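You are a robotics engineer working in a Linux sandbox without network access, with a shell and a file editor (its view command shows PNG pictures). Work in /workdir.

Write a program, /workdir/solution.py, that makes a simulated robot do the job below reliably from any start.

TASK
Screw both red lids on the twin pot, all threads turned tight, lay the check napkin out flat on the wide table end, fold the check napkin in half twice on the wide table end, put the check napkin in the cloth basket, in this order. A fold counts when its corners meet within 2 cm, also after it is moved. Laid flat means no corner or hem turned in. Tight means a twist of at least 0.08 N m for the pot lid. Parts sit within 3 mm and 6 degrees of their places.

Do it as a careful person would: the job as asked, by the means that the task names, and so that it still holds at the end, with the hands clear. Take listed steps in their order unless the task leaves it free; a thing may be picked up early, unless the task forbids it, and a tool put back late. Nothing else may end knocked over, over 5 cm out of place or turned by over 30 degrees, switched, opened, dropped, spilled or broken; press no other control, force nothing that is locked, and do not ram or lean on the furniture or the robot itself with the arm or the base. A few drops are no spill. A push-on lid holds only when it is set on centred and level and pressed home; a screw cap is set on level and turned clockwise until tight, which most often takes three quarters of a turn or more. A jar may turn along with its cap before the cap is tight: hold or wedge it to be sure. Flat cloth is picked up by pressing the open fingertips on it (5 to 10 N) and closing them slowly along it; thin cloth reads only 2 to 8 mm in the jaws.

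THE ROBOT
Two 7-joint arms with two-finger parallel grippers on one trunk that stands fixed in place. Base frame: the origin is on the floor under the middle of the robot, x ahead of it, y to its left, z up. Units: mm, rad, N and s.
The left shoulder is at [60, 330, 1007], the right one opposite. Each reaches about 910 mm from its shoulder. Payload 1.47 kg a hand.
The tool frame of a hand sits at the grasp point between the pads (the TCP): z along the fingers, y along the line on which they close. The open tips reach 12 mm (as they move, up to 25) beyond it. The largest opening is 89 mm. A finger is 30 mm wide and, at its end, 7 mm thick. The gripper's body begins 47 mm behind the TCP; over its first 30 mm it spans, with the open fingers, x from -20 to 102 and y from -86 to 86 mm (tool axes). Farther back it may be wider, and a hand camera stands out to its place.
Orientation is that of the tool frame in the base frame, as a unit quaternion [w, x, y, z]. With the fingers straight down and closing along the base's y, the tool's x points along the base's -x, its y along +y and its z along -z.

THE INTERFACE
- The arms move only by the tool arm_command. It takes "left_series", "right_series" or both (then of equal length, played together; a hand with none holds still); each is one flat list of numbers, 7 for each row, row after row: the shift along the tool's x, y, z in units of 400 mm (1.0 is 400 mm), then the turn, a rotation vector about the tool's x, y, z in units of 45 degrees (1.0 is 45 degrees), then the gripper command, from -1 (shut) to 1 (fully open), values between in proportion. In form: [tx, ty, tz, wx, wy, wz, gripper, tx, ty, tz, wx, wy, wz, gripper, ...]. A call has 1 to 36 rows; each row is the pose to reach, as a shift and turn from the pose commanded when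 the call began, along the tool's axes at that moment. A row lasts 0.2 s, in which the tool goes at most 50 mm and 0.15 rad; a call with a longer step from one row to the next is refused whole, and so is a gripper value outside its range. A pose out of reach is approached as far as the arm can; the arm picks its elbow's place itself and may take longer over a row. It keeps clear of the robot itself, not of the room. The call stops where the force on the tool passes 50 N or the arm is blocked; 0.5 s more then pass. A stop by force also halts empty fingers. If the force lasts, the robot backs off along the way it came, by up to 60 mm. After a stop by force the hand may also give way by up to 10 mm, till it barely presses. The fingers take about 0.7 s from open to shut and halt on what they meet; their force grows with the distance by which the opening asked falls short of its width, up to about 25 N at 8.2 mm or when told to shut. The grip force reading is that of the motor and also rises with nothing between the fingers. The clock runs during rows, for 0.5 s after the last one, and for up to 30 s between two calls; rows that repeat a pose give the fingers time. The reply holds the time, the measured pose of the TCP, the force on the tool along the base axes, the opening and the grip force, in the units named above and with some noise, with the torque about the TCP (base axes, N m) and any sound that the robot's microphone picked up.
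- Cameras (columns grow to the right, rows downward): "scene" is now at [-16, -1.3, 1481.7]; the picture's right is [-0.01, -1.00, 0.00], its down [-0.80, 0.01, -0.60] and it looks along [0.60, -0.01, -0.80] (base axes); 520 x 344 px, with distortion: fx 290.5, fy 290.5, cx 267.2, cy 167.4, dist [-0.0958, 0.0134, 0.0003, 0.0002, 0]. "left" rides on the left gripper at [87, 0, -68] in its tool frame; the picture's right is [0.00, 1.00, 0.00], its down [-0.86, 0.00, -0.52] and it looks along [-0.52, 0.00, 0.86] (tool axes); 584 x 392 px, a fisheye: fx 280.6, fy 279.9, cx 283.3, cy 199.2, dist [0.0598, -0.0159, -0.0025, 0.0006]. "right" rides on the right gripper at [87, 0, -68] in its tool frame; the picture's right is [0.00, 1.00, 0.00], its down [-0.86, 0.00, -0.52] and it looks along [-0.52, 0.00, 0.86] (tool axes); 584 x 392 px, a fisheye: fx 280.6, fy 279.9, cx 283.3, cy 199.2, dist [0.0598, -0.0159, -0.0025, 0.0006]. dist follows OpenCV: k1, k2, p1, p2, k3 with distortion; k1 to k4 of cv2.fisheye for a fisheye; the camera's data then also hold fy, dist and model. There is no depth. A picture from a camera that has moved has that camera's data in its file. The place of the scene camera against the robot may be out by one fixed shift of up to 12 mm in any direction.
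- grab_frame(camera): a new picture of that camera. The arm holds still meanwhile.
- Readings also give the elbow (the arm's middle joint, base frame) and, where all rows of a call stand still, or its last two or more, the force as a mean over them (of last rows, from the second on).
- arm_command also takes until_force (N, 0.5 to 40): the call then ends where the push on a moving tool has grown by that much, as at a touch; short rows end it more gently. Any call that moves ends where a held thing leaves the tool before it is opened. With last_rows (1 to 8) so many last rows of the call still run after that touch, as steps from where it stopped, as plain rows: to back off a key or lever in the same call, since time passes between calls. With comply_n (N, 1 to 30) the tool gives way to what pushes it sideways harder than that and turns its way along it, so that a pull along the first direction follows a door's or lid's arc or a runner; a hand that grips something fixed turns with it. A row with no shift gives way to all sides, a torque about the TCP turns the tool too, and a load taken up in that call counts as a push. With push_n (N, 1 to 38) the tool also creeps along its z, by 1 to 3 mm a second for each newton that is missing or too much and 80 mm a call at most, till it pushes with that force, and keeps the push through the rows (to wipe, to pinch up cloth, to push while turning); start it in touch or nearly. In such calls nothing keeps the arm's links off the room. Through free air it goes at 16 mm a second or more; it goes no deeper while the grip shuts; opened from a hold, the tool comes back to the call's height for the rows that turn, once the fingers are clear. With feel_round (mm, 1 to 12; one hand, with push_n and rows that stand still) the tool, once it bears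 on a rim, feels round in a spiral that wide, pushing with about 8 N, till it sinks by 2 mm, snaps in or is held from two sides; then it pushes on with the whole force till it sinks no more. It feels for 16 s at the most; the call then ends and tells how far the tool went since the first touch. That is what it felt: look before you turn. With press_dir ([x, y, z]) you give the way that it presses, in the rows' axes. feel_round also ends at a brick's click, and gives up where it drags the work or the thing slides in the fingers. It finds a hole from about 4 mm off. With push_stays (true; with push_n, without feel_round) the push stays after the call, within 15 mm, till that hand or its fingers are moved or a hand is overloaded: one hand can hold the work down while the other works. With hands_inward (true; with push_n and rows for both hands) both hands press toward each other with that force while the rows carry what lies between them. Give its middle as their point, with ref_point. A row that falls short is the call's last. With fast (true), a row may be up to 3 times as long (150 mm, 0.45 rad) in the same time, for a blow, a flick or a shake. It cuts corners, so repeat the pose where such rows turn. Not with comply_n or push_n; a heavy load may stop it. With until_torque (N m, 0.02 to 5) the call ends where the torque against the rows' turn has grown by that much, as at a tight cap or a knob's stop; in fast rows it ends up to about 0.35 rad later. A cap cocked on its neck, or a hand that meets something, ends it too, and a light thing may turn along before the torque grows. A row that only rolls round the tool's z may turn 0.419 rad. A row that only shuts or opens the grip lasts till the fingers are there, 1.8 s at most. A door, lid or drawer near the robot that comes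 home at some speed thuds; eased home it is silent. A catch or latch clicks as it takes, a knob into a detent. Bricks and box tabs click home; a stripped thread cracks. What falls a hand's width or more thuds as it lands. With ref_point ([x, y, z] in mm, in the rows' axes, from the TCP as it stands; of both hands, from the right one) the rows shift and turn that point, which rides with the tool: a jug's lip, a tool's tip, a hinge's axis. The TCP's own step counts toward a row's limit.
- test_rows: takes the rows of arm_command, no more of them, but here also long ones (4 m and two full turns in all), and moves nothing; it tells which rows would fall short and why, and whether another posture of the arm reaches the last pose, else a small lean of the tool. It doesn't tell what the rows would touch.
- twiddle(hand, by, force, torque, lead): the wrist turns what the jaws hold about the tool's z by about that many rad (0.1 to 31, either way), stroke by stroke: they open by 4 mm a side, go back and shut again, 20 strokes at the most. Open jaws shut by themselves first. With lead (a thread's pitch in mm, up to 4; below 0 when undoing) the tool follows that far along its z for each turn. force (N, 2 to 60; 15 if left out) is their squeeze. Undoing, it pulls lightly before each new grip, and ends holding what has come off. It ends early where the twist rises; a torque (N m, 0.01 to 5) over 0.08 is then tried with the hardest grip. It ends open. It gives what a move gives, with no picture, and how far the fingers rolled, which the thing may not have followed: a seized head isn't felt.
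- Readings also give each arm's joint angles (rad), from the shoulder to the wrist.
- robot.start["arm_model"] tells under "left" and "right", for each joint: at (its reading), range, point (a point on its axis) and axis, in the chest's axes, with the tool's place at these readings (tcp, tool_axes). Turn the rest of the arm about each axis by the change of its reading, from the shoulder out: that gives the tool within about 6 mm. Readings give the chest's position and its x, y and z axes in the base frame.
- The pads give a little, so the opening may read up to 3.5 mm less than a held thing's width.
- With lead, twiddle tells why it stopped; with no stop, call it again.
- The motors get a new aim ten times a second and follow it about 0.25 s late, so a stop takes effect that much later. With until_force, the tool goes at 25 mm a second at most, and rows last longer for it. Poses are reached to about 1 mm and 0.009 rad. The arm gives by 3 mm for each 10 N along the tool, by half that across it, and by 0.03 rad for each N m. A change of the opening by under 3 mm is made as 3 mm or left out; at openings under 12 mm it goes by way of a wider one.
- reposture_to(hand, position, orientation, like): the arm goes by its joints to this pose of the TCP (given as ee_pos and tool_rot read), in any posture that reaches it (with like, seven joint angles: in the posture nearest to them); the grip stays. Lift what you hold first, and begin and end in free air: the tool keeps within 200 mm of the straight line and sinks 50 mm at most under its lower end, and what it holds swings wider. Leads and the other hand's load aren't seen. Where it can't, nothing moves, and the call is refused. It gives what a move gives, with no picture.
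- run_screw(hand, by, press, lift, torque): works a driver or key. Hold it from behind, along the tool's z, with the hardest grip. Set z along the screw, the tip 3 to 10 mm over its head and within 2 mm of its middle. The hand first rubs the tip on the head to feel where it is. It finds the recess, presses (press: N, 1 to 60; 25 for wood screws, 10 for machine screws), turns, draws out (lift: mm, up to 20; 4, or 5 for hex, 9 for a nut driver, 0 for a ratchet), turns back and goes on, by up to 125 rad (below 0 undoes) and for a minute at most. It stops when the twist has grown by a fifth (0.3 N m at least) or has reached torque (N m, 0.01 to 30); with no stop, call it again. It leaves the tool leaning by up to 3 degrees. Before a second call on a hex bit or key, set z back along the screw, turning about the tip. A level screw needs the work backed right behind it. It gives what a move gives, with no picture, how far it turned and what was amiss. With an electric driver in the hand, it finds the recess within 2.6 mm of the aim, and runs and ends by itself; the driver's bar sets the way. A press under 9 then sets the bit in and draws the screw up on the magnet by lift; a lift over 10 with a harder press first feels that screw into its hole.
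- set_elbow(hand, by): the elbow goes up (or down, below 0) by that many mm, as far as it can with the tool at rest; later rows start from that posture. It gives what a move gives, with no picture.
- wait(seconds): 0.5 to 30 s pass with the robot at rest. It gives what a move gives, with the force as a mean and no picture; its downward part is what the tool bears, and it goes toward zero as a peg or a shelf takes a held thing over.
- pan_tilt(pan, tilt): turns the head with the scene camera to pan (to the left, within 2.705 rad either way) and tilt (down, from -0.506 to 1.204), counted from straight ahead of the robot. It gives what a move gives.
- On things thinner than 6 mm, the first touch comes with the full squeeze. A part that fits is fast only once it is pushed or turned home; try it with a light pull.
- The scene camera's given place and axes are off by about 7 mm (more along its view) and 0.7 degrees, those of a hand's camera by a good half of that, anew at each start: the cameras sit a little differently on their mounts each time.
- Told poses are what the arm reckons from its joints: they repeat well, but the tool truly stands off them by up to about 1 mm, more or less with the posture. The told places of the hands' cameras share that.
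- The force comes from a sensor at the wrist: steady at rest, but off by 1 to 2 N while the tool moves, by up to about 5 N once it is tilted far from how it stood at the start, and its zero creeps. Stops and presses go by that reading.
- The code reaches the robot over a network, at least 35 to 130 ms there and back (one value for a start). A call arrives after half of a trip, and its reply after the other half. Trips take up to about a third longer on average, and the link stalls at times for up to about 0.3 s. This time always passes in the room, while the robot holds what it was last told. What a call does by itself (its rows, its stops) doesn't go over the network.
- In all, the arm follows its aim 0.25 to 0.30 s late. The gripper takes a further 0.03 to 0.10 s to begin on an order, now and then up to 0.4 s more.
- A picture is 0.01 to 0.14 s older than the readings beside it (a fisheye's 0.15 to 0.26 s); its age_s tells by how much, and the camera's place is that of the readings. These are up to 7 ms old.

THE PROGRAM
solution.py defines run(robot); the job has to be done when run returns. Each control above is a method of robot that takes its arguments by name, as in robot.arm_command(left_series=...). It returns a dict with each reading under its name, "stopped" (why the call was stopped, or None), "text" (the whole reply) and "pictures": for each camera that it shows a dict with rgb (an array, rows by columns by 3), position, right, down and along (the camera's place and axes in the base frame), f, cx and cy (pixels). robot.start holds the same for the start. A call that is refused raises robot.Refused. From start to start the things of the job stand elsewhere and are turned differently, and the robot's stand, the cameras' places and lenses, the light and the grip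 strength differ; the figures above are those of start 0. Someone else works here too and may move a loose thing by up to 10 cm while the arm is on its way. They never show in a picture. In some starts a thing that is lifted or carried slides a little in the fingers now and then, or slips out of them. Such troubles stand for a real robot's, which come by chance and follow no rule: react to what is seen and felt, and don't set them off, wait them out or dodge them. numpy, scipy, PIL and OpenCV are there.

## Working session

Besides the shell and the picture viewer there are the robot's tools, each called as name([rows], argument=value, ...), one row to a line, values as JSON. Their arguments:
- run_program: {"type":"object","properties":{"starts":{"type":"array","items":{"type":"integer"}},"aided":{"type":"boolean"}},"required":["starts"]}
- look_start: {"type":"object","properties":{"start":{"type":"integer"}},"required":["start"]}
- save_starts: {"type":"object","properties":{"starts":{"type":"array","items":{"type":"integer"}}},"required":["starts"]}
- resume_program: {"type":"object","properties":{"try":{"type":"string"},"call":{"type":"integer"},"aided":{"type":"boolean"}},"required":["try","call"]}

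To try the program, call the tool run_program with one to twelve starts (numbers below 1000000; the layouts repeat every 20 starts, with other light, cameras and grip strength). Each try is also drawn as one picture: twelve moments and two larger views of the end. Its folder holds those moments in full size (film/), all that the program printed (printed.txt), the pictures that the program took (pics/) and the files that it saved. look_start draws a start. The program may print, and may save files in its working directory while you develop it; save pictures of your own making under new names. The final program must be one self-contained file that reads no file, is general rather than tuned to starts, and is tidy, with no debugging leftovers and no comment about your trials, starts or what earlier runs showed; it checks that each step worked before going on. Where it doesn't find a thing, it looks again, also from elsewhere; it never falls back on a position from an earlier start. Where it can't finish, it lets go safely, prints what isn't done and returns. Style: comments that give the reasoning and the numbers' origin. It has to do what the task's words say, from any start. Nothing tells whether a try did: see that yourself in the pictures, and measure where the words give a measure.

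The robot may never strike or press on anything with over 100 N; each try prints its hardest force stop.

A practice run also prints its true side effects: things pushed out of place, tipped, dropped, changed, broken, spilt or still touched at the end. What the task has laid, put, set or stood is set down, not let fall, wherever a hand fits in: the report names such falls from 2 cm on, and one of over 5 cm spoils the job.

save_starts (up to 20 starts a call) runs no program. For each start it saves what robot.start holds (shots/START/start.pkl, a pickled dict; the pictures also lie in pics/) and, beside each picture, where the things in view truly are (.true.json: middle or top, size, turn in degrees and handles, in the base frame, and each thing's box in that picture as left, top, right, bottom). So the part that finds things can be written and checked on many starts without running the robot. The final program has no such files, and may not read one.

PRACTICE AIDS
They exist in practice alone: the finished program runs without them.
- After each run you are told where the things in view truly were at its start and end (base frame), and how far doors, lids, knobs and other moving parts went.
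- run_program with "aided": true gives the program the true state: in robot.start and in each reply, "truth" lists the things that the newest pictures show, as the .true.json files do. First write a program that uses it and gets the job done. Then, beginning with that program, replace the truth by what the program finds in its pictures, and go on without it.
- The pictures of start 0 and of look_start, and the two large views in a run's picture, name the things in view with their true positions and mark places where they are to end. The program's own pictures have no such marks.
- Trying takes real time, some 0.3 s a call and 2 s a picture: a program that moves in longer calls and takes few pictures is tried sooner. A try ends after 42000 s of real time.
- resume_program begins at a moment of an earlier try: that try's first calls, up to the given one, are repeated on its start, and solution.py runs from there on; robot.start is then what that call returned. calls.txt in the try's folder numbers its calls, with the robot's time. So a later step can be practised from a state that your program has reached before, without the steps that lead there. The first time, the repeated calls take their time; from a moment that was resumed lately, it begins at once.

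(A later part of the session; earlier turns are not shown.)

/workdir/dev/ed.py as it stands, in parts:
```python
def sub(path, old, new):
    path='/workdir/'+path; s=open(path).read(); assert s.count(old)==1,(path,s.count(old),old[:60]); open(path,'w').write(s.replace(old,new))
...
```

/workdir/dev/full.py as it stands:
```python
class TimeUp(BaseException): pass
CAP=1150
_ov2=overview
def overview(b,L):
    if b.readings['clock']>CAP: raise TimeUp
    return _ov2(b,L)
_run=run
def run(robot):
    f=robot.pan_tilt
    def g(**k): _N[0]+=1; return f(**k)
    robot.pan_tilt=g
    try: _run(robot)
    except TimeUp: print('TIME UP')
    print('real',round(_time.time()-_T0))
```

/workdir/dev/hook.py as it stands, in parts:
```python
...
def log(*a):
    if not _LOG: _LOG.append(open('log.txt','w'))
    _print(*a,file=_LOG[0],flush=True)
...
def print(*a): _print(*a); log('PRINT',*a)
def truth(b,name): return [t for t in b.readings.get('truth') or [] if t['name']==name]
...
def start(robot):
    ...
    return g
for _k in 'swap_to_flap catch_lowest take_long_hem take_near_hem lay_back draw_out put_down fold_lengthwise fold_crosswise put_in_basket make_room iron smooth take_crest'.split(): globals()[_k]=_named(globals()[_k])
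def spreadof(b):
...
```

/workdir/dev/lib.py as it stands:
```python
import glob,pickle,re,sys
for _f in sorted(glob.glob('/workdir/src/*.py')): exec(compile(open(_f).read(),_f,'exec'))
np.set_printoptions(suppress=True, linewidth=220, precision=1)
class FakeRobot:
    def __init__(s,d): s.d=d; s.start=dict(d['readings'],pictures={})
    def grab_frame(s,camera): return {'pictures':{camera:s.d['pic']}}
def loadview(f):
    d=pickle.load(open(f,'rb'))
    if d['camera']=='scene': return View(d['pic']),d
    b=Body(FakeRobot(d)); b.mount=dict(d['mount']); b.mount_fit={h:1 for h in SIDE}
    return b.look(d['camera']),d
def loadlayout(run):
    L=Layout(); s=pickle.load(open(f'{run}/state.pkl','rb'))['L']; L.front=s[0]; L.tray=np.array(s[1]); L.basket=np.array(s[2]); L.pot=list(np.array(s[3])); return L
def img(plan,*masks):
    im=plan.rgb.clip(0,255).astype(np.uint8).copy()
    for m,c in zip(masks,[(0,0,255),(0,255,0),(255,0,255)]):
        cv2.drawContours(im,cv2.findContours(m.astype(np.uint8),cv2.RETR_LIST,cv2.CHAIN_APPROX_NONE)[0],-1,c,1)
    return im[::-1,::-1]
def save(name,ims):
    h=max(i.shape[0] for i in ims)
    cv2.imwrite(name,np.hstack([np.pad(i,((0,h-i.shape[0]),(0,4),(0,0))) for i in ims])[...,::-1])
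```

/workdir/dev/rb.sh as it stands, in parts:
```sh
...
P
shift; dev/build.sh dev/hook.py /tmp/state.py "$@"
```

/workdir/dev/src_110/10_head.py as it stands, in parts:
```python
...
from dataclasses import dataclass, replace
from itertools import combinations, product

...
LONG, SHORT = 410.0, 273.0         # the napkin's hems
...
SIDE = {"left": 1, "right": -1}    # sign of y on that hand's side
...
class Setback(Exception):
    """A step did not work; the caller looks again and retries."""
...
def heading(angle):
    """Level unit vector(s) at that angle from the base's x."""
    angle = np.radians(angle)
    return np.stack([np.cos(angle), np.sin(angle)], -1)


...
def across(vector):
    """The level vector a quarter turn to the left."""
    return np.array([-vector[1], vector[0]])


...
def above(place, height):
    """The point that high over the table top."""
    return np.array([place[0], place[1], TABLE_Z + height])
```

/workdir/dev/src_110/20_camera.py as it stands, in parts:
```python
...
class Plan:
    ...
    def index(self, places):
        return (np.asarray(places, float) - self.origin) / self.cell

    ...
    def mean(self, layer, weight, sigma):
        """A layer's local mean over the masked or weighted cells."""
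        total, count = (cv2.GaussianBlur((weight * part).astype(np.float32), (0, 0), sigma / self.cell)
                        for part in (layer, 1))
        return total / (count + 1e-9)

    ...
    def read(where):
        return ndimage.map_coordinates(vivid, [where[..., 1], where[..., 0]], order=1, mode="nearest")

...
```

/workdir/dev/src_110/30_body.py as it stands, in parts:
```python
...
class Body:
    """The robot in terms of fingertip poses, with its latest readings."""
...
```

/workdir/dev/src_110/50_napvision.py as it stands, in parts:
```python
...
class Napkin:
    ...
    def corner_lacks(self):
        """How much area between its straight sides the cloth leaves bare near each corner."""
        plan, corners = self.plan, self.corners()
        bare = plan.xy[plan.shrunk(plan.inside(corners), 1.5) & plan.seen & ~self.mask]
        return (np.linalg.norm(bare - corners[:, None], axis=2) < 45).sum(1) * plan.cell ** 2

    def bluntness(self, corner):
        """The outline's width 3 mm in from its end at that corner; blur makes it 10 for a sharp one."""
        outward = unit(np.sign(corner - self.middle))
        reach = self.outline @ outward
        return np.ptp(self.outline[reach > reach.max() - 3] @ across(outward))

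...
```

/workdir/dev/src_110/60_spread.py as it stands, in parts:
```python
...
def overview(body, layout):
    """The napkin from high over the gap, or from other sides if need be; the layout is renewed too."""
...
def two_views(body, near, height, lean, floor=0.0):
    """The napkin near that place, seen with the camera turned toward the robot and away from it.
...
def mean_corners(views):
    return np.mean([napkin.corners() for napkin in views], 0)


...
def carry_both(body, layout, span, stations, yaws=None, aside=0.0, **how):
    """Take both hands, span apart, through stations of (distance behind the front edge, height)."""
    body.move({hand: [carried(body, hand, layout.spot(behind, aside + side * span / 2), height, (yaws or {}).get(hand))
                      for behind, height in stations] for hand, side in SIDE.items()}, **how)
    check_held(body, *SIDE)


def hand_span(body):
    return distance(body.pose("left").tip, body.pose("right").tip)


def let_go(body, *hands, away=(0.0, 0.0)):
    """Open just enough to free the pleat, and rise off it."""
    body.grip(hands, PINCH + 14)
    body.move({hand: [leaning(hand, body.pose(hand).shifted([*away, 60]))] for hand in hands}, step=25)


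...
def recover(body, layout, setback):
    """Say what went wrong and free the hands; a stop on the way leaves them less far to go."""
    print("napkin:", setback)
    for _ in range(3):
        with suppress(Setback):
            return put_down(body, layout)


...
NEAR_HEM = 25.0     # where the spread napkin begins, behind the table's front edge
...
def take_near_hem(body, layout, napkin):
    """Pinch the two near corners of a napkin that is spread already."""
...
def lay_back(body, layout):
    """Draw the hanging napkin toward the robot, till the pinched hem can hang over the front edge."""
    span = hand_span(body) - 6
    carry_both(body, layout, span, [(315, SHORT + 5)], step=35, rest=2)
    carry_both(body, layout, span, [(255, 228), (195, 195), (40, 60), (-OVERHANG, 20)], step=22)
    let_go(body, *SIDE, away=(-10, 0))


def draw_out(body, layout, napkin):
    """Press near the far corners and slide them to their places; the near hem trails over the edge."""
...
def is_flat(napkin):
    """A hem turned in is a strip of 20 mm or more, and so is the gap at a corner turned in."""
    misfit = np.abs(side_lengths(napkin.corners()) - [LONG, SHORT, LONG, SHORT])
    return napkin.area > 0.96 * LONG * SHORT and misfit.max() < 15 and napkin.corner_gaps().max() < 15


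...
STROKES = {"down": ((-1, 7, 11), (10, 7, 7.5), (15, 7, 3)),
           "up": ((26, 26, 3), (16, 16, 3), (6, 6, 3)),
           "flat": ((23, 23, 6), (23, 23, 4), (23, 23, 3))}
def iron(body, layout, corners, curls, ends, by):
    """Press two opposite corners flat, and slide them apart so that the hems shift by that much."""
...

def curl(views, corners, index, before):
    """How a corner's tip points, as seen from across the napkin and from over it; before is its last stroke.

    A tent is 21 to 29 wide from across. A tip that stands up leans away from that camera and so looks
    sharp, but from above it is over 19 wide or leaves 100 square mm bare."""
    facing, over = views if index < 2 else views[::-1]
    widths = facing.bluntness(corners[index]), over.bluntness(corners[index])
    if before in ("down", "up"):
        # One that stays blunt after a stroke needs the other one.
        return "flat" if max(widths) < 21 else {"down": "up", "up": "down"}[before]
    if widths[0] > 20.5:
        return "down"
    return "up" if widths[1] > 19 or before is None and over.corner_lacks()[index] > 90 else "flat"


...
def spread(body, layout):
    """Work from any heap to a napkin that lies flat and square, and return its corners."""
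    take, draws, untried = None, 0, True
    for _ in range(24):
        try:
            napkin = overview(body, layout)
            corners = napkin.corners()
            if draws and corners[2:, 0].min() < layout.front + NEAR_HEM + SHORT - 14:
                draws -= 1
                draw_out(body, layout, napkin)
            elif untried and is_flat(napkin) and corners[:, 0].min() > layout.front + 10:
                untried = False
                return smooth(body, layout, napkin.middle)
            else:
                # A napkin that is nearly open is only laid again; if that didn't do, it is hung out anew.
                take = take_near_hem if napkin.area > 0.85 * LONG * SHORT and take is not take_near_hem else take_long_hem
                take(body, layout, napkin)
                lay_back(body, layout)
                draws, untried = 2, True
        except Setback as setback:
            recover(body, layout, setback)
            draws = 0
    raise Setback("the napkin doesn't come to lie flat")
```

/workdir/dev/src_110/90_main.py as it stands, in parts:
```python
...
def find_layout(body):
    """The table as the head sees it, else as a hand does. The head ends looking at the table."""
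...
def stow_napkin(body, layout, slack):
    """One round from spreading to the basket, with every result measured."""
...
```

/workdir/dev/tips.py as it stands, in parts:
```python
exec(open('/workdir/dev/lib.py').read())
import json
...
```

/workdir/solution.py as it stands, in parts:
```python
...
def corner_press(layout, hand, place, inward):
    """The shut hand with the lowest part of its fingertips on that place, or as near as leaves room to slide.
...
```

```bash
cd /workdir && python3 - <<'EOF'
exec(open('/workdir/dev/ed.py').read())
s=open('src/60_spread.py').read()
a=s.index('def curl(views'); 
new='''def curl(views, corners, index, first):
    """How a corner's tip points, as seen from across the napkin and from over it.

    A tent is 24 to 29 wide from across. A tip that stands up leans away from that camera and so looks
    sharp, but from above it is over 23 wide or leaves 200 square mm bare, as a turned-in hem does.
    Flat tips read up to 21 and 140. A needless stroke does no harm, so the first look is stricter."""
    facing, over = views if index < 2 else views[::-1]
    width, bare = (20, 90) if first else (22, 170)
    if facing.bluntness(corners[index]) > width:
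        return "down"
    return "up" if over.bluntness(corners[index]) > width or over.corner_lacks()[index] > bare else "flat"


def smooth(body, layout, middle):
    """Make the open napkin square and its corners flat. Returns them, and whether they all are.

    The weave keeps some shear from hanging by a diagonal. By as much the first fold's layers would lie
    apart, and from 4 mm on a pinch loses the lower one. A curled tip would turn in as its hem lands."""
    diagonals, tried = [{"left": 0, "right": 2}, {"left": 3, "right": 1}], set()
    for attempt in count():
        views = two_views(body, middle, 410, 0)
        corners, shear = mean_corners(views), np.mean([napkin.shear() for napkin in views])
        curls = [curl(views, corners, index, attempt == 0) for index in range(4)]
        # A tip that stays curled gets the other stroke, and after both it is only pressed.
        ways = [next(way for way in (curls[index], *STROKES) if (index, way) not in tried) for index in range(4)]
        tried |= {(index, way) for index, way in enumerate(ways) if way != "flat"}
        limit = 2 + attempt // 2 / 2 if attempt < 5 else np.inf
        longer, shorter = diagonals if shear > 0 else diagonals[::-1]
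        strokes = [(ends, by) for ends, by in ((longer, 0), (shorter, abs(shear)))
                   if by > limit or any(ways[index] != "flat" for index in ends.values())]
        if not strokes:
            return corners, set(curls) == {"flat"}
        for ends, by in strokes:
            iron(body, layout, corners, ways, ends, by)


def turn_over(body, layout):
    """Lift the spread napkin by its near hem and lay it away from the robot, the other face up."""
    take_near_hem(body, layout, overview(body, layout))
    span = hand_span(body) - 6
    carry_both(body, layout, span, [(20, SHORT + 5)], step=35, rest=2)
    carry_both(body, layout, span, [(80, 228), (140, 195), (285, 60), (320, 20)], step=22)
    let_go(body, *SIDE)


def spread(body, layout):
    """Work from any heap to a napkin that lies flat and square, and return its corners.

    A tip that lies far under slides on under any push from above. With the napkin turned over, a sweep opens it."""
    take, draws, untried, turns = None, 0, True, 2
    for _ in range(24):
        try:
            napkin = overview(body, layout)
            corners = napkin.corners()
            if draws and corners[2:, 0].min() < layout.front + NEAR_HEM + SHORT - 14:
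                draws -= 1
                draw_out(body, layout, napkin)
            elif untried and is_flat(napkin) and corners[:, 0].min() > layout.front + 10:
                take, draws, untried = None, 0, False
                corners, flat = smooth(body, layout, napkin.middle)
                if not flat:
                    print("napkin: a corner's tip stays curled;", "turning it over" if turns else "folding it as it is")
                if flat or not turns:
                    return corners
                turns -= 1
                turn_over(body, layout)
            else:
                # A napkin that is nearly open is only laid again; if that didn't do, it is hung out anew.
                take = take_near_hem if napkin.area > 0.85 * LONG * SHORT and take is not take_near_hem else take_long_hem
                take(body, layout, napkin)
                lay_back(body, layout)
                draws, untried = 2, True
        except Setback as setback:
            recover(body, layout, setback)
            draws = 0
    raise Setback("the napkin doesn't come to lie flat")
'''
open('src/60_spread.py','w').write(s[:a]+new)
sub('src/10_head.py','from itertools import combinations, product','from itertools import combinations, count, product')
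sub('dev/hook.py','make_room iron smooth take_crest','make_room iron smooth take_crest turn_over')
EOF
grep -n -w "count" src/*.py | cut -c1-150; cat > dev/q26.py <<'EOF'

def run(robot):
    b=Body(robot); b.stage='nap'; L=find_layout(b)
    for p in truth(b,'twin pot'): L.pot=[np.array(p['centre'][:2])+s*41*heading(p['yaw']) for s in (1,-1)]
    try: stow_napkin(b,L,0); print('done')
    except Setback as e: print('not done:',e)
    print('real',round(_time.time()-_T0))
EOF
dev/build.sh dev/hook.py dev/q26.py; python3 dev/undef.py
```

```text
src/10_head.py:8:from itertools import combinations, count, product
src/20_camera.py:111:        total, count = (cv2.GaussianBlur((weight * part).astype(np.float32), (0, 0), sigma / self.cell)
src/20_camera.py:113:        return total / (count + 1e-9)
src/20_camera.py:121:    labels, count = ndimage.label(mask)
src/20_camera.py:122:    if not count:
src/20_camera.py:124:    return labels == 1 + np.argmax(ndimage.sum(mask if weight is None else weight, labels, range(1, count + 1)))
src/20_camera.py:142:            for side in (1, -1) for start, end, count in edges for point in np.linspace(start, end, count)]
src/30_body.py:127:            count = max(rows, *(self.rows_needed(last[hand], goals[hand], step) for hand in paths))
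src/30_body.py:129:                series[hand] += [last[hand].toward(goals[hand], (i + 1) / count) for i in range(count)]
src/50_napvision.py:110:                    # A leaning finger holds with its corner only: 3 degrees count as a millimetre.
src/60_spread.py:358:    for attempt in count():
src/90_main.py:48:            # Each round is a little less strict, since a near miss is likelier to count than not.
UNDEFINED start STATES
unused globals ['_L', '_pic', 'run', 'start']
```

```bash
cd /workdir && python3 - <<'EOF'
exec(open('/workdir/dev/ed.py').read())
sub('src/10_head.py','from itertools import combinations, count, product','from itertools import chain, combinations, product, repeat')
sub('src/60_spread.py','    for attempt in count():\n','    for attempt, limit in enumerate(chain((2, 2, 2.5, 2.5, 3), repeat(np.inf))):\n')
sub('src/60_spread.py','        limit = 2 + attempt // 2 / 2 if attempt < 5 else np.inf\n','')
sub('src/60_spread.py','                take, draws, untried = None, 0, False\n','                untried = False\n')
sub('src/60_spread.py','                turns -= 1\n','                take, draws, turns = None, 0, turns - 1\n')
EOF
dev/build.sh dev/hook.py dev/q26.py; python3 dev/undef.py
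```

```text
UNDEFINED start STATES
unused globals ['_L', '_pic', 'run', 'start']
```

resume_program(try="110_start227", call=162, aided=true)

```text
start 227: the program ran to its end; ended at 722 s after 137 calls; force stops 0; side effects: none; picture: runs/114_start227/film.png
truly, at the start (base frame, mm): twin pot middle [690.0, -310.0, 759.0], turned -90.0 degrees; pot lid middle [585.0, -265.0, 731.0], turned -90.0 degrees; pot lid middle [585.0, -355.0, 731.0], turned -90.0 degrees; check napkin middle [681.0, 21.0, 739.0], its own corners [[618.0, 74.0, 724.0], [660.0, -60.0, 731.0], [633.0, -90.0, 738.0], [725.0, 94.0, 721.0]], 30% lying open; wide table end top [665.0, 0.0, 720.0], turned 90.0 degrees; cloth basket top [643.0, 409.0, 724.0], turned -89.0 degrees; dish cloth middle [581.0, -601.0, 723.0], its own corners [[644.0, -657.0, 721.0], [645.0, -650.0, 723.0], [642.0, -650.0, 724.0], [639.0, -655.0, 725.0]], 27% lying open; food container middle [760.0, -590.0, 746.0], turned 94.0 degrees; cloth basket middle [643.0, 409.0, 737.0], turned -89.0 degrees
truly, at the end (base frame, mm): twin pot middle [690.0, -311.0, 759.0], turned -86.0 degrees; pot lid middle [687.0, -270.0, 790.0], turned -92.0 degrees; pot lid middle [692.0, -352.0, 790.0], turned -78.0 degrees; check napkin middle [638.0, 409.0, 726.0], its own corners [[704.0, 312.0, 725.0], [702.0, 310.0, 733.0], [705.0, 308.0, 732.0], [696.0, 311.0, 732.0]], 26% lying open; wide table end top [665.0, 0.0, 720.0], turned 90.0 degrees; cloth basket top [643.0, 409.0, 724.0], turned -89.0 degrees; cloth basket middle [643.0, 409.0, 737.0], turned -89.0 degrees; pastry brush middle [795.0, 540.0, 726.0], turned -94.0 degrees; dish cloth middle [581.0, -601.0, 723.0], its own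 corners [[644.0, -657.0, 721.0], [645.0, -650.0, 723.0], [642.0, -650.0, 724.0], [639.0, -655.0, 725.0]], 27% lying open; pot tray middle [637.0, -310.0, 726.0], turned -90.0 degrees
napkin: a corner's tip stays curled; turning it over
done
real 1109
```

```bash
cd /workdir && cp dev/final_110.py solution.py; r=$(ls -d runs/* | tail -1); echo $r; grep -E "^(FLAT|IRON|PRINT|>>|SEEN|MEAS|TRUE|HANG|GOAL)" $r/log.txt | cut -c1-190
```

```text
runs/114_start227
SEEN [[504, 224], [504, -176], [774, -181], [776, 236]] sides [400, 270, 417, 272] gaps [2, 2, 4, 10] area 0.994
>> smooth
FLAT blunt [12, 11, 12, 25] over [12, 9, 11, 26] lack [8, 47, 9, 94] shear -8.7 c0:in-4z1 c1:in5z11 c2:in1z1 c3:in13z1 off[-4. -6.] tskew 8 0.96
IRON {'l': 'down', 'r': 'flat'} [3, 1] 0
>> iron
IRON {'l': 'flat', 'r': 'flat'} [0, 2] 8.7
>> iron
FLAT blunt [9, 9, 14, 28] over [9, 10, 11, 25] lack [2, 38, 8, 33] shear -1.1 c0:in-4z1 c1:in1z10 c2:in1z1 c3:in12z1 off[-1. -5.] tskew 17 0.98
IRON {'l': 'up', 'r': 'flat'} [3, 1] 0
>> iron
FLAT blunt [9, 11, 11, 28] over [11, 9, 11, 26] lack [0, 37, 5, 52] shear -3.0 c0:in-4z1 c1:in1z10 c2:in2z1 c3:in14z1 off[-1. -4.] tskew 15 0.99
IRON {'l': 'flat', 'r': 'flat'} [0, 2] 3.0
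>> iron
FLAT blunt [9, 9, 12, 26] over [9, 9, 11, 28] lack [1, 46, 9, 44] shear -1.6 c0:in-4z3 c1:in2z10 c2:in1z1 c3:in13z1 off[-1. -4.] tskew 18 0.99
PRINT napkin: a corner's tip stays curled; turning it over
>> turn_over
SEEN [[513, 233], [506, -175], [777, -188], [786, 229]] sides [408, 271, 417, 273] gaps [1, 1, 3, 8] area 1.011
>> take_near_hem
GOAL left [513, 233] -> [537, 215] 269
GOAL right [506, -175] -> [534, -163] 99
HANG 383  l:c0@20 r:c1@23
SEEN [[594, 237], [582, -177], [818, -177], [824, 236]] sides [415, 236, 413, 229] gaps [20, 6, 2, 2] area 0.859
>> take_near_hem
GOAL left [594, 237] -> [638, 221] 258
GOAL right [582, -177] -> [612, -157] 268
HANG 387  l:c3@34 r:c2@25
>> lay_back
SEEN [[488, 236], [488, -176], [706, -162], [676, 255]] sides [412, 218, 417, 188] gaps [0, 0, 6, 6] area 0.755
>> draw_out
SEEN [[505, 235], [503, -180], [776, -180], [779, 236]] sides [415, 274, 416, 274] gaps [6, 2, 3, 7] area 1.02
>> smooth
FLAT blunt [12, 11, 12, 12] over [14, 11, 14, 12] lack [51, 5, 62, 46] shear -2.1 c3:in6z9 c2:in2z3 c1:in4z3 c0:in2z1 off[ 0. -2.] tskew -11 0.98
IRON {'l': 'flat', 'r': 'up'} [0, 2] 2.1
>> iron
FLAT blunt [12, 9, 12, 14] over [15, 9, 14, 11] lack [32, 11, 9, 44] shear -1.8 c3:in5z9 c2:in1z3 c1:in2z1 c0:in2z1 off[ 1. -2.] tskew -6 0.98
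>> fold_lengthwise
MEAS [[509, 234], [509, -180], [646, -184], [648, 239]] [414.6, 137.1, 422.7, 139.6] strip 3.0 packet 423.4
TRUE [[646, 232, 728], [644, -181, 723], [643, -184, 721], [644, 229, 721]] [413.0, 416.1, 7.9, 3.7, 410.0, 413.0] top 729.0 0.51
>> fold_crosswise
MEAS [[508, 218], [514, 6], [653, 10], [648, 224]] [211.8, 138.2, 214.3, 139.9] strip 4.4 packet 6.6
TRUE [[653, 20, 721], [649, 13, 727], [650, 9, 726], [638, 15, 730]] [10.0, 12.4, 18.2, 4.2, 11.6, 14.0] top 736.0 0.26
>> put_in_basket
>> take_crest
MEAS [[563, 518], [565, 304], [705, 307], [705, 519]] [214.7, 140.5, 211.4, 142.3] strip 12.0 packet 2.9
TRUE [[704, 312, 725], [702, 310, 733], [705, 308, 732], [696, 311, 732]] [8.5, 8.1, 10.7, 3.7, 6.2, 9.5] top 739.0 0.26
PRINT done
PRINT real 1109
```

```bash
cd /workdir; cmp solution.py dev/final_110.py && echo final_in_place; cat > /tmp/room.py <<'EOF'
exec(open('/workdir/dev/lib.py').read())
for f in sorted(glob.glob('/workdir/runs/10[89]_*/log.txt')+glob.glob('/workdir/runs/098_*/log.txt')):
    run=f[:-8]
    try: L=loadlayout(run)
    except Exception: continue
    ls=open(f).read().split('\n'); seen=None; out=[]
    for l in ls:
        if l.startswith('SEEN'): seen=np.array(eval(l[5:l.index(' sides')]),float)
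        if l.startswith('>> smooth'): break
    else: continue
    for k,hand in enumerate(('left','right','right','left')):
        inward=np.sign(seen.mean(0)-seen[k]); r=''
        for d in ((6,6),(23,23)):
            try:
                p=corner_press(L,hand,seen[k]+np.array(d)*inward,inward); r+=f" {np.round((p.tip[:2]-seen[k])*inward).astype(int).tolist()}y{p.yaw:.0f}l{np.hypot(*p.lean):.0f}".replace(', ',',') if d==(6,6) else ''
            except Setback: r+=f' NONE{d[0]}'
        out.append(r)
    print(run[-12:],int(run.split('start')[1])%20,'gap',round(L.gap),'pot',len(L.pot),'|'.join(out))
EOF
python3 /tmp/room.py
```

```text
final_in_place
098_start172 12 gap 472 pot 2  [6,6]y225l0| [6,6]y135l0| [6,6]y225l0| [6,6]y135l0
098_start173 13 gap 478 pot 2  [6,6]y225l0| [6,6]y135l0| [6,6]y225l0| [6,6]y135l0
098_start174 14 gap 478 pot 2  [6,6]y225l0| [6,6]y135l0| [6,6]y225l0| [6,6]y135l0
098_start175 15 gap 474 pot 2  [6,6]y225l0| [6,6]y135l0| [6,6]y225l0| [6,6]y135l0
098_start176 16 gap 482 pot 2  [6,6]y225l0| [6,6]y135l0| [6,6]y225l0| [6,6]y135l0
098_start177 17 gap 488 pot 2  [6,6]y225l0| [6,6]y135l0| [6,6]y225l0| [6,6]y135l0
098_start178 18 gap 492 pot 2  [6,6]y225l0| [6,6]y135l0| [6,6]y225l0| [6,6]y135l0
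098_start179 19 gap 518 pot 2  [6,6]y225l0| [6,6]y135l0| [6,6]y225l0| [6,6]y135l0
098_start180 0 gap 466 pot 2  [6,6]y225l0| [6,6]y135l0| [6,6]y225l0| [6,6]y135l0
098_start181 1 gap 476 pot 2  [6,6]y225l0| [6,6]y135l0| [-2,14]y225l22| [-2,14]y135l30
098_start182 2 gap 472 pot 2  [6,6]y225l0| [6,6]y135l0| [6,6]y225l0| [6,6]y135l0
098_start183 3 gap 470 pot 2  [6,6]y225l0| [6,6]y135l0| [-1,13]y225l10| [1,11]y135l8
108_start184 4 gap 480 pot 2  [6,6]y225l0| [6,6]y135l0| [6,6]y225l0| [6,6]y135l0
108_start185 5 gap 480 pot 2  [6,6]y225l0| [6,6]y135l0| [6,6]y225l0| [6,6]y135l0
108_start186 6 gap 480 pot 2  [6,6]y225l0| [6,6]y135l0| [6,6]y225l0| [6,6]y135l0
108_start187 7 gap 514 pot 2  [6,6]y225l0| [6,6]y135l0| [1,11]y225l8| [3,9]y135l6
108_start188 8 gap 526 pot 2  [6,6]y225l0| [6,6]y135l0| [6,6]y225l0| [6,6]y135l0
108_start189 9 gap 514 pot 2  [6,6]y225l0| [6,6]y135l0| [-2,14]y225l14| [3,9]y135l6
108_start190 10 gap 496 pot 2  [6,6]y225l0| [6,6]y135l0| [6,6]y225l0| [6,6]y135l0
108_start191 11 gap 478 pot 2  [6,6]y225l0| [6,6]y135l0| [6,6]y225l0| [6,6]y135l0
108_start192 12 gap 474 pot 2  [6,6]y225l0| [6,6]y135l0| [6,6]y225l0| [6,6]y135l0
108_start193 13 gap 476 pot 2  [6,6]y225l0| [6,6]y135l0| [6,6]y225l0| [6,6]y135l0
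108_start194 14 gap 482 pot 2  [6,6]y225l0| [6,6]y135l0| [6,6]y225l0| [6,6]y135l0
108_start195 15 gap 474 pot 2  [6,6]y225l0| [6,6]y135l0| [6,6]y225l0| [6,6]y135l0
109_start196 16 gap 484 pot 2  [6,6]y270l0| [6,6]y135l0| [6,6]y225l0| [6,6]y135l0
109_start197 17 gap 490 pot 2  [6,6]y225l0| [6,6]y135l0| [6,6]y225l0| [6,6]y135l0
109_start198 18 gap 496 pot 2  [6,6]y225l0| [6,6]y135l0| [6,6]y225l0| [6,6]y135l0
109_start199 19 gap 512 pot 2  [6,6]y225l0| [6,6]y135l0| [6,6]y225l0| [6,6]y135l0
109_start200 0 gap 466 pot 2  [6,6]y225l0| [6,6]y135l0| [6,6]y225l0| [6,6]y135l0
109_start201 1 gap 474 pot 2  [6,6]y225l0| [6,6]y135l0| [-2,14]y225l24| [-2,14]y135l28
109_start202 2 gap 476 pot 2  [6,6]y225l0| [6,6]y135l0| [6,6]y225l0| [6,6]y135l0
109_start207 7 gap 516 pot 2  [6,6]y225l0| [6,6]y135l0| [-1,13]y225l10| [1,11]y135l8
109_start209 9 gap 512 pot 2  [6,6]y225l0| [6,6]y135l0| [-2,14]y225l14| [3,9]y135l6
109_start211 11 gap 472 pot 2  [6,6]y225l0| [6,6]y135l0| [6,6]y225l0| [6,6]y135l0
109_start213 13 gap 474 pot 2  [6,6]y225l0| [6,6]y135l0| [6,6]y225l0| [6,6]y135l0
```

```bash
cd /workdir && python3 - <<'EOF'
exec(open('/workdir/dev/ed.py').read())
s=open('src/60_spread.py').read()
a=s.index('def curl(views'); b=s.index('def smooth(')
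s=s[:a]+'''def curl(views, corners, index):
    """How a corner's tip points, as seen from across the napkin and from over it.

    A tent is 24 to 29 wide from across. A tip that stands up leans away from that camera and so looks
    sharp, but from above it is over 23 wide or leaves 200 square mm bare, as a turned-in hem does.
    Flat tips read up to 21 and 140."""
    facing, over = views if index < 2 else views[::-1]
    if facing.bluntness(corners[index]) > 22:
        return "down"
    return "up" if over.bluntness(corners[index]) > 22 or over.corner_lacks()[index] > 170 else "flat"


'''+s[b:]
open('src/60_spread.py','w').write(s)
sub('src/60_spread.py','''        curls = [curl(views, corners, index, attempt == 0) for index in range(4)]
        # A tip that stays curled gets the other stroke, and after both it is only pressed.
''','''        curls = [curl(views, corners, index) for index in range(4)]
        if attempt == 0:
            # A tip that stands up by 10 mm looks flat, so all but the tents are swept once.
            curls = ["down" if way == "down" else "up" for way in curls]
        # A tip that stays curled gets the other stroke, and after both it is only pressed.
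''')
EOF
cat > dev/q27.py <<'EOF'
_sm=smooth; FORCE=[False]
def smooth(b,L,m):
    c,flat=_sm(b,L,m); log('SMOOTHED',flat,'forced' if FORCE[0] and flat else '')
    if FORCE[0]: FORCE[0]=False; return c,False
    return c,flat
_run3=run
def run(robot):
    FORCE[0]=bool(robot.start.get('truth')) and int(robot.start['pictures']['scene']['rgb'].sum())%3==0
    _run3(robot)
EOF
sed -i 's/^CAP=1150/CAP=1250/' dev/full.py
dev/build.sh dev/hook.py dev/full.py dev/q27.py; python3 dev/undef.py; sed -n '/^# A corner.s tip may keep/,$p' src/60_spread.py
```

```text
UNDEFINED start STATES
unused globals ['_L', '_pic', 'start']
# A corner's tip may keep a crease, 10 mm in from it. By how the tip points, this is the way of the
# finger that flattens it: (distance from the long hem, from the short hem, height) at each station.
# A tip that points down props up a tent. Its ridge is rolled inward over the tip, from right over the
# hem, since a hem that the finger leaves behind turns under. A tip that points up is swept outward.
STROKES = {"down": ((-1, 7, 11), (10, 7, 7.5), (15, 7, 3)),
           "up": ((26, 26, 3), (16, 16, 3), (6, 6, 3)),
           "flat": ((23, 23, 6), (23, 23, 4), (23, 23, 3))}


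def iron(body, layout, corners, curls, ends, by):
    """Press two opposite corners flat, and slide them apart so that the hems shift by that much."""
    # The first 2.5 mm at each end only take up slack; so does the way back from a tent, 12 mm.
    stretch = by / 1.5 + 2.5 * all(curls[index] != "down" for index in ends.values())
    paths, shifts = {}, {}
    for hand, index in ends.items():
        inward = np.sign(corners.mean(0) - corners[index])
        stroke = np.multiply(STROKES[curls[index]], [*inward, 1])
        press = corner_press(layout, hand, corners[index] + stroke[-1, :2], inward)
        paths[hand] = [press.shifted(station - [*stroke[-1, :2], 0]) for station in stroke]
        shifts[hand] = stretch * unit(corners[index] - corners.mean(0)) - 12 * (curls[index] == "down") * inward * AHEAD
    touch_down(body, {hand: path[0].shifted([0, 0, -6]) for hand, path in paths.items()})
    body.move({hand: path[1:] for hand, path in paths.items()}, rows=3)
    slide(body, shifts)


def curl(views, corners, index):
    """How a corner's tip points, as seen from across the napkin and from over it.

    A tent is 24 to 29 wide from across. A tip that stands up leans away from that camera and so looks
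    sharp, but from above it is over 23 wide or leaves 200 square mm bare, as a turned-in hem does.
    Flat tips read up to 21 and 140."""
    facing, over = views if index < 2 else views[::-1]
    if facing.bluntness(corners[index]) > 22:
        return "down"
    return "up" if over.bluntness(corners[index]) > 22 or over.corner_lacks()[index] > 170 else "flat"


def smooth(body, layout, middle):
    """Make the open napkin square and its corners flat. Returns them, and whether they all are.

    The weave keeps some shear from hanging by a diagonal. By as much the first fold's layers would lie
    apart, and from 4 mm on a pinch loses the lower one. A curled tip would turn in as its hem lands."""
    diagonals, tried = [{"left": 0, "right": 2}, {"left": 3, "right": 1}], set()
    for attempt, limit in enumerate(chain((2, 2, 2.5, 2.5, 3), repeat(np.inf))):
        views = two_views(body, middle, 410, 0)
        corners, shear = mean_corners(views), np.mean([napkin.shear() for napkin in views])
        curls = [curl(views, corners, index) for index in range(4)]
        if attempt == 0:
            # A tip that stands up by 10 mm looks flat, so all but the tents are swept once.
            curls = ["down" if way == "down" else "up" for way in curls]
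        # A tip that stays curled gets the other stroke, and after both it is only pressed.
        ways = [next(way for way in (curls[index], *STROKES) if (index, way) not in tried) for index in range(4)]
        tried |= {(index, way) for index, way in enumerate(ways) if way != "flat"}
        longer, shorter = diagonals if shear > 0 else diagonals[::-1]
        strokes = [(ends, by) for ends, by in ((longer, 0), (shorter, abs(shear)))
                   if by > limit or any(ways[index] != "flat" for index in ends.values())]
        if not strokes:
            return corners, set(curls) == {"flat"}
        for ends, by in strokes:
            iron(body, layout, corners, ways, ends, by)


def turn_over(body, layout):
    """Lift the spread napkin by its near hem and lay it away from the robot, the other face up."""
    take_near_hem(body, layout, overview(body, layout))
    span = hand_span(body) - 6
    carry_both(body, layout, span, [(20, SHORT + 5)], step=35, rest=2)
    carry_both(body, layout, span, [(80, 228), (140, 195), (285, 60), (320, 20)], step=22)
    let_go(body, *SIDE)


def spread(body, layout):
    """Work from any heap to a napkin that lies flat and square, and return its corners.

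    A tip that lies far under slides on under any push from above. With the napkin turned over, a sweep opens it."""
    take, draws, untried, turns = None, 0, True, 2
    for _ in range(24):
        try:
            napkin = overview(body, layout)
            corners = napkin.corners()
            if draws and corners[2:, 0].min() < layout.front + NEAR_HEM + SHORT - 14:
                draws -= 1
                draw_out(body, layout, napkin)
            elif untried and is_flat(napkin) and corners[:, 0].min() > layout.front + 10:
                untried = False
                corners, flat = smooth(body, layout, napkin.middle)
                if not flat:
                    print("napkin: a corner's tip stays curled;", "turning it over" if turns else "folding it as it is")
                if flat or not turns:
                    return corners
                take, draws, turns = None, 0, turns - 1
                turn_over(body, layout)
            else:
                # A napkin that is nearly open is only laid again; if that didn't do, it is hung out anew.
                take = take_near_hem if napkin.area > 0.85 * LONG * SHORT and take is not take_near_hem else take_long_hem
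                take(body, layout, napkin)
                lay_back(body, layout)
                draws, untried = 2, True
        except Setback as setback:
            recover(body, layout, setback)
            draws = 0
    raise Setback("the napkin doesn't come to lie flat")
```

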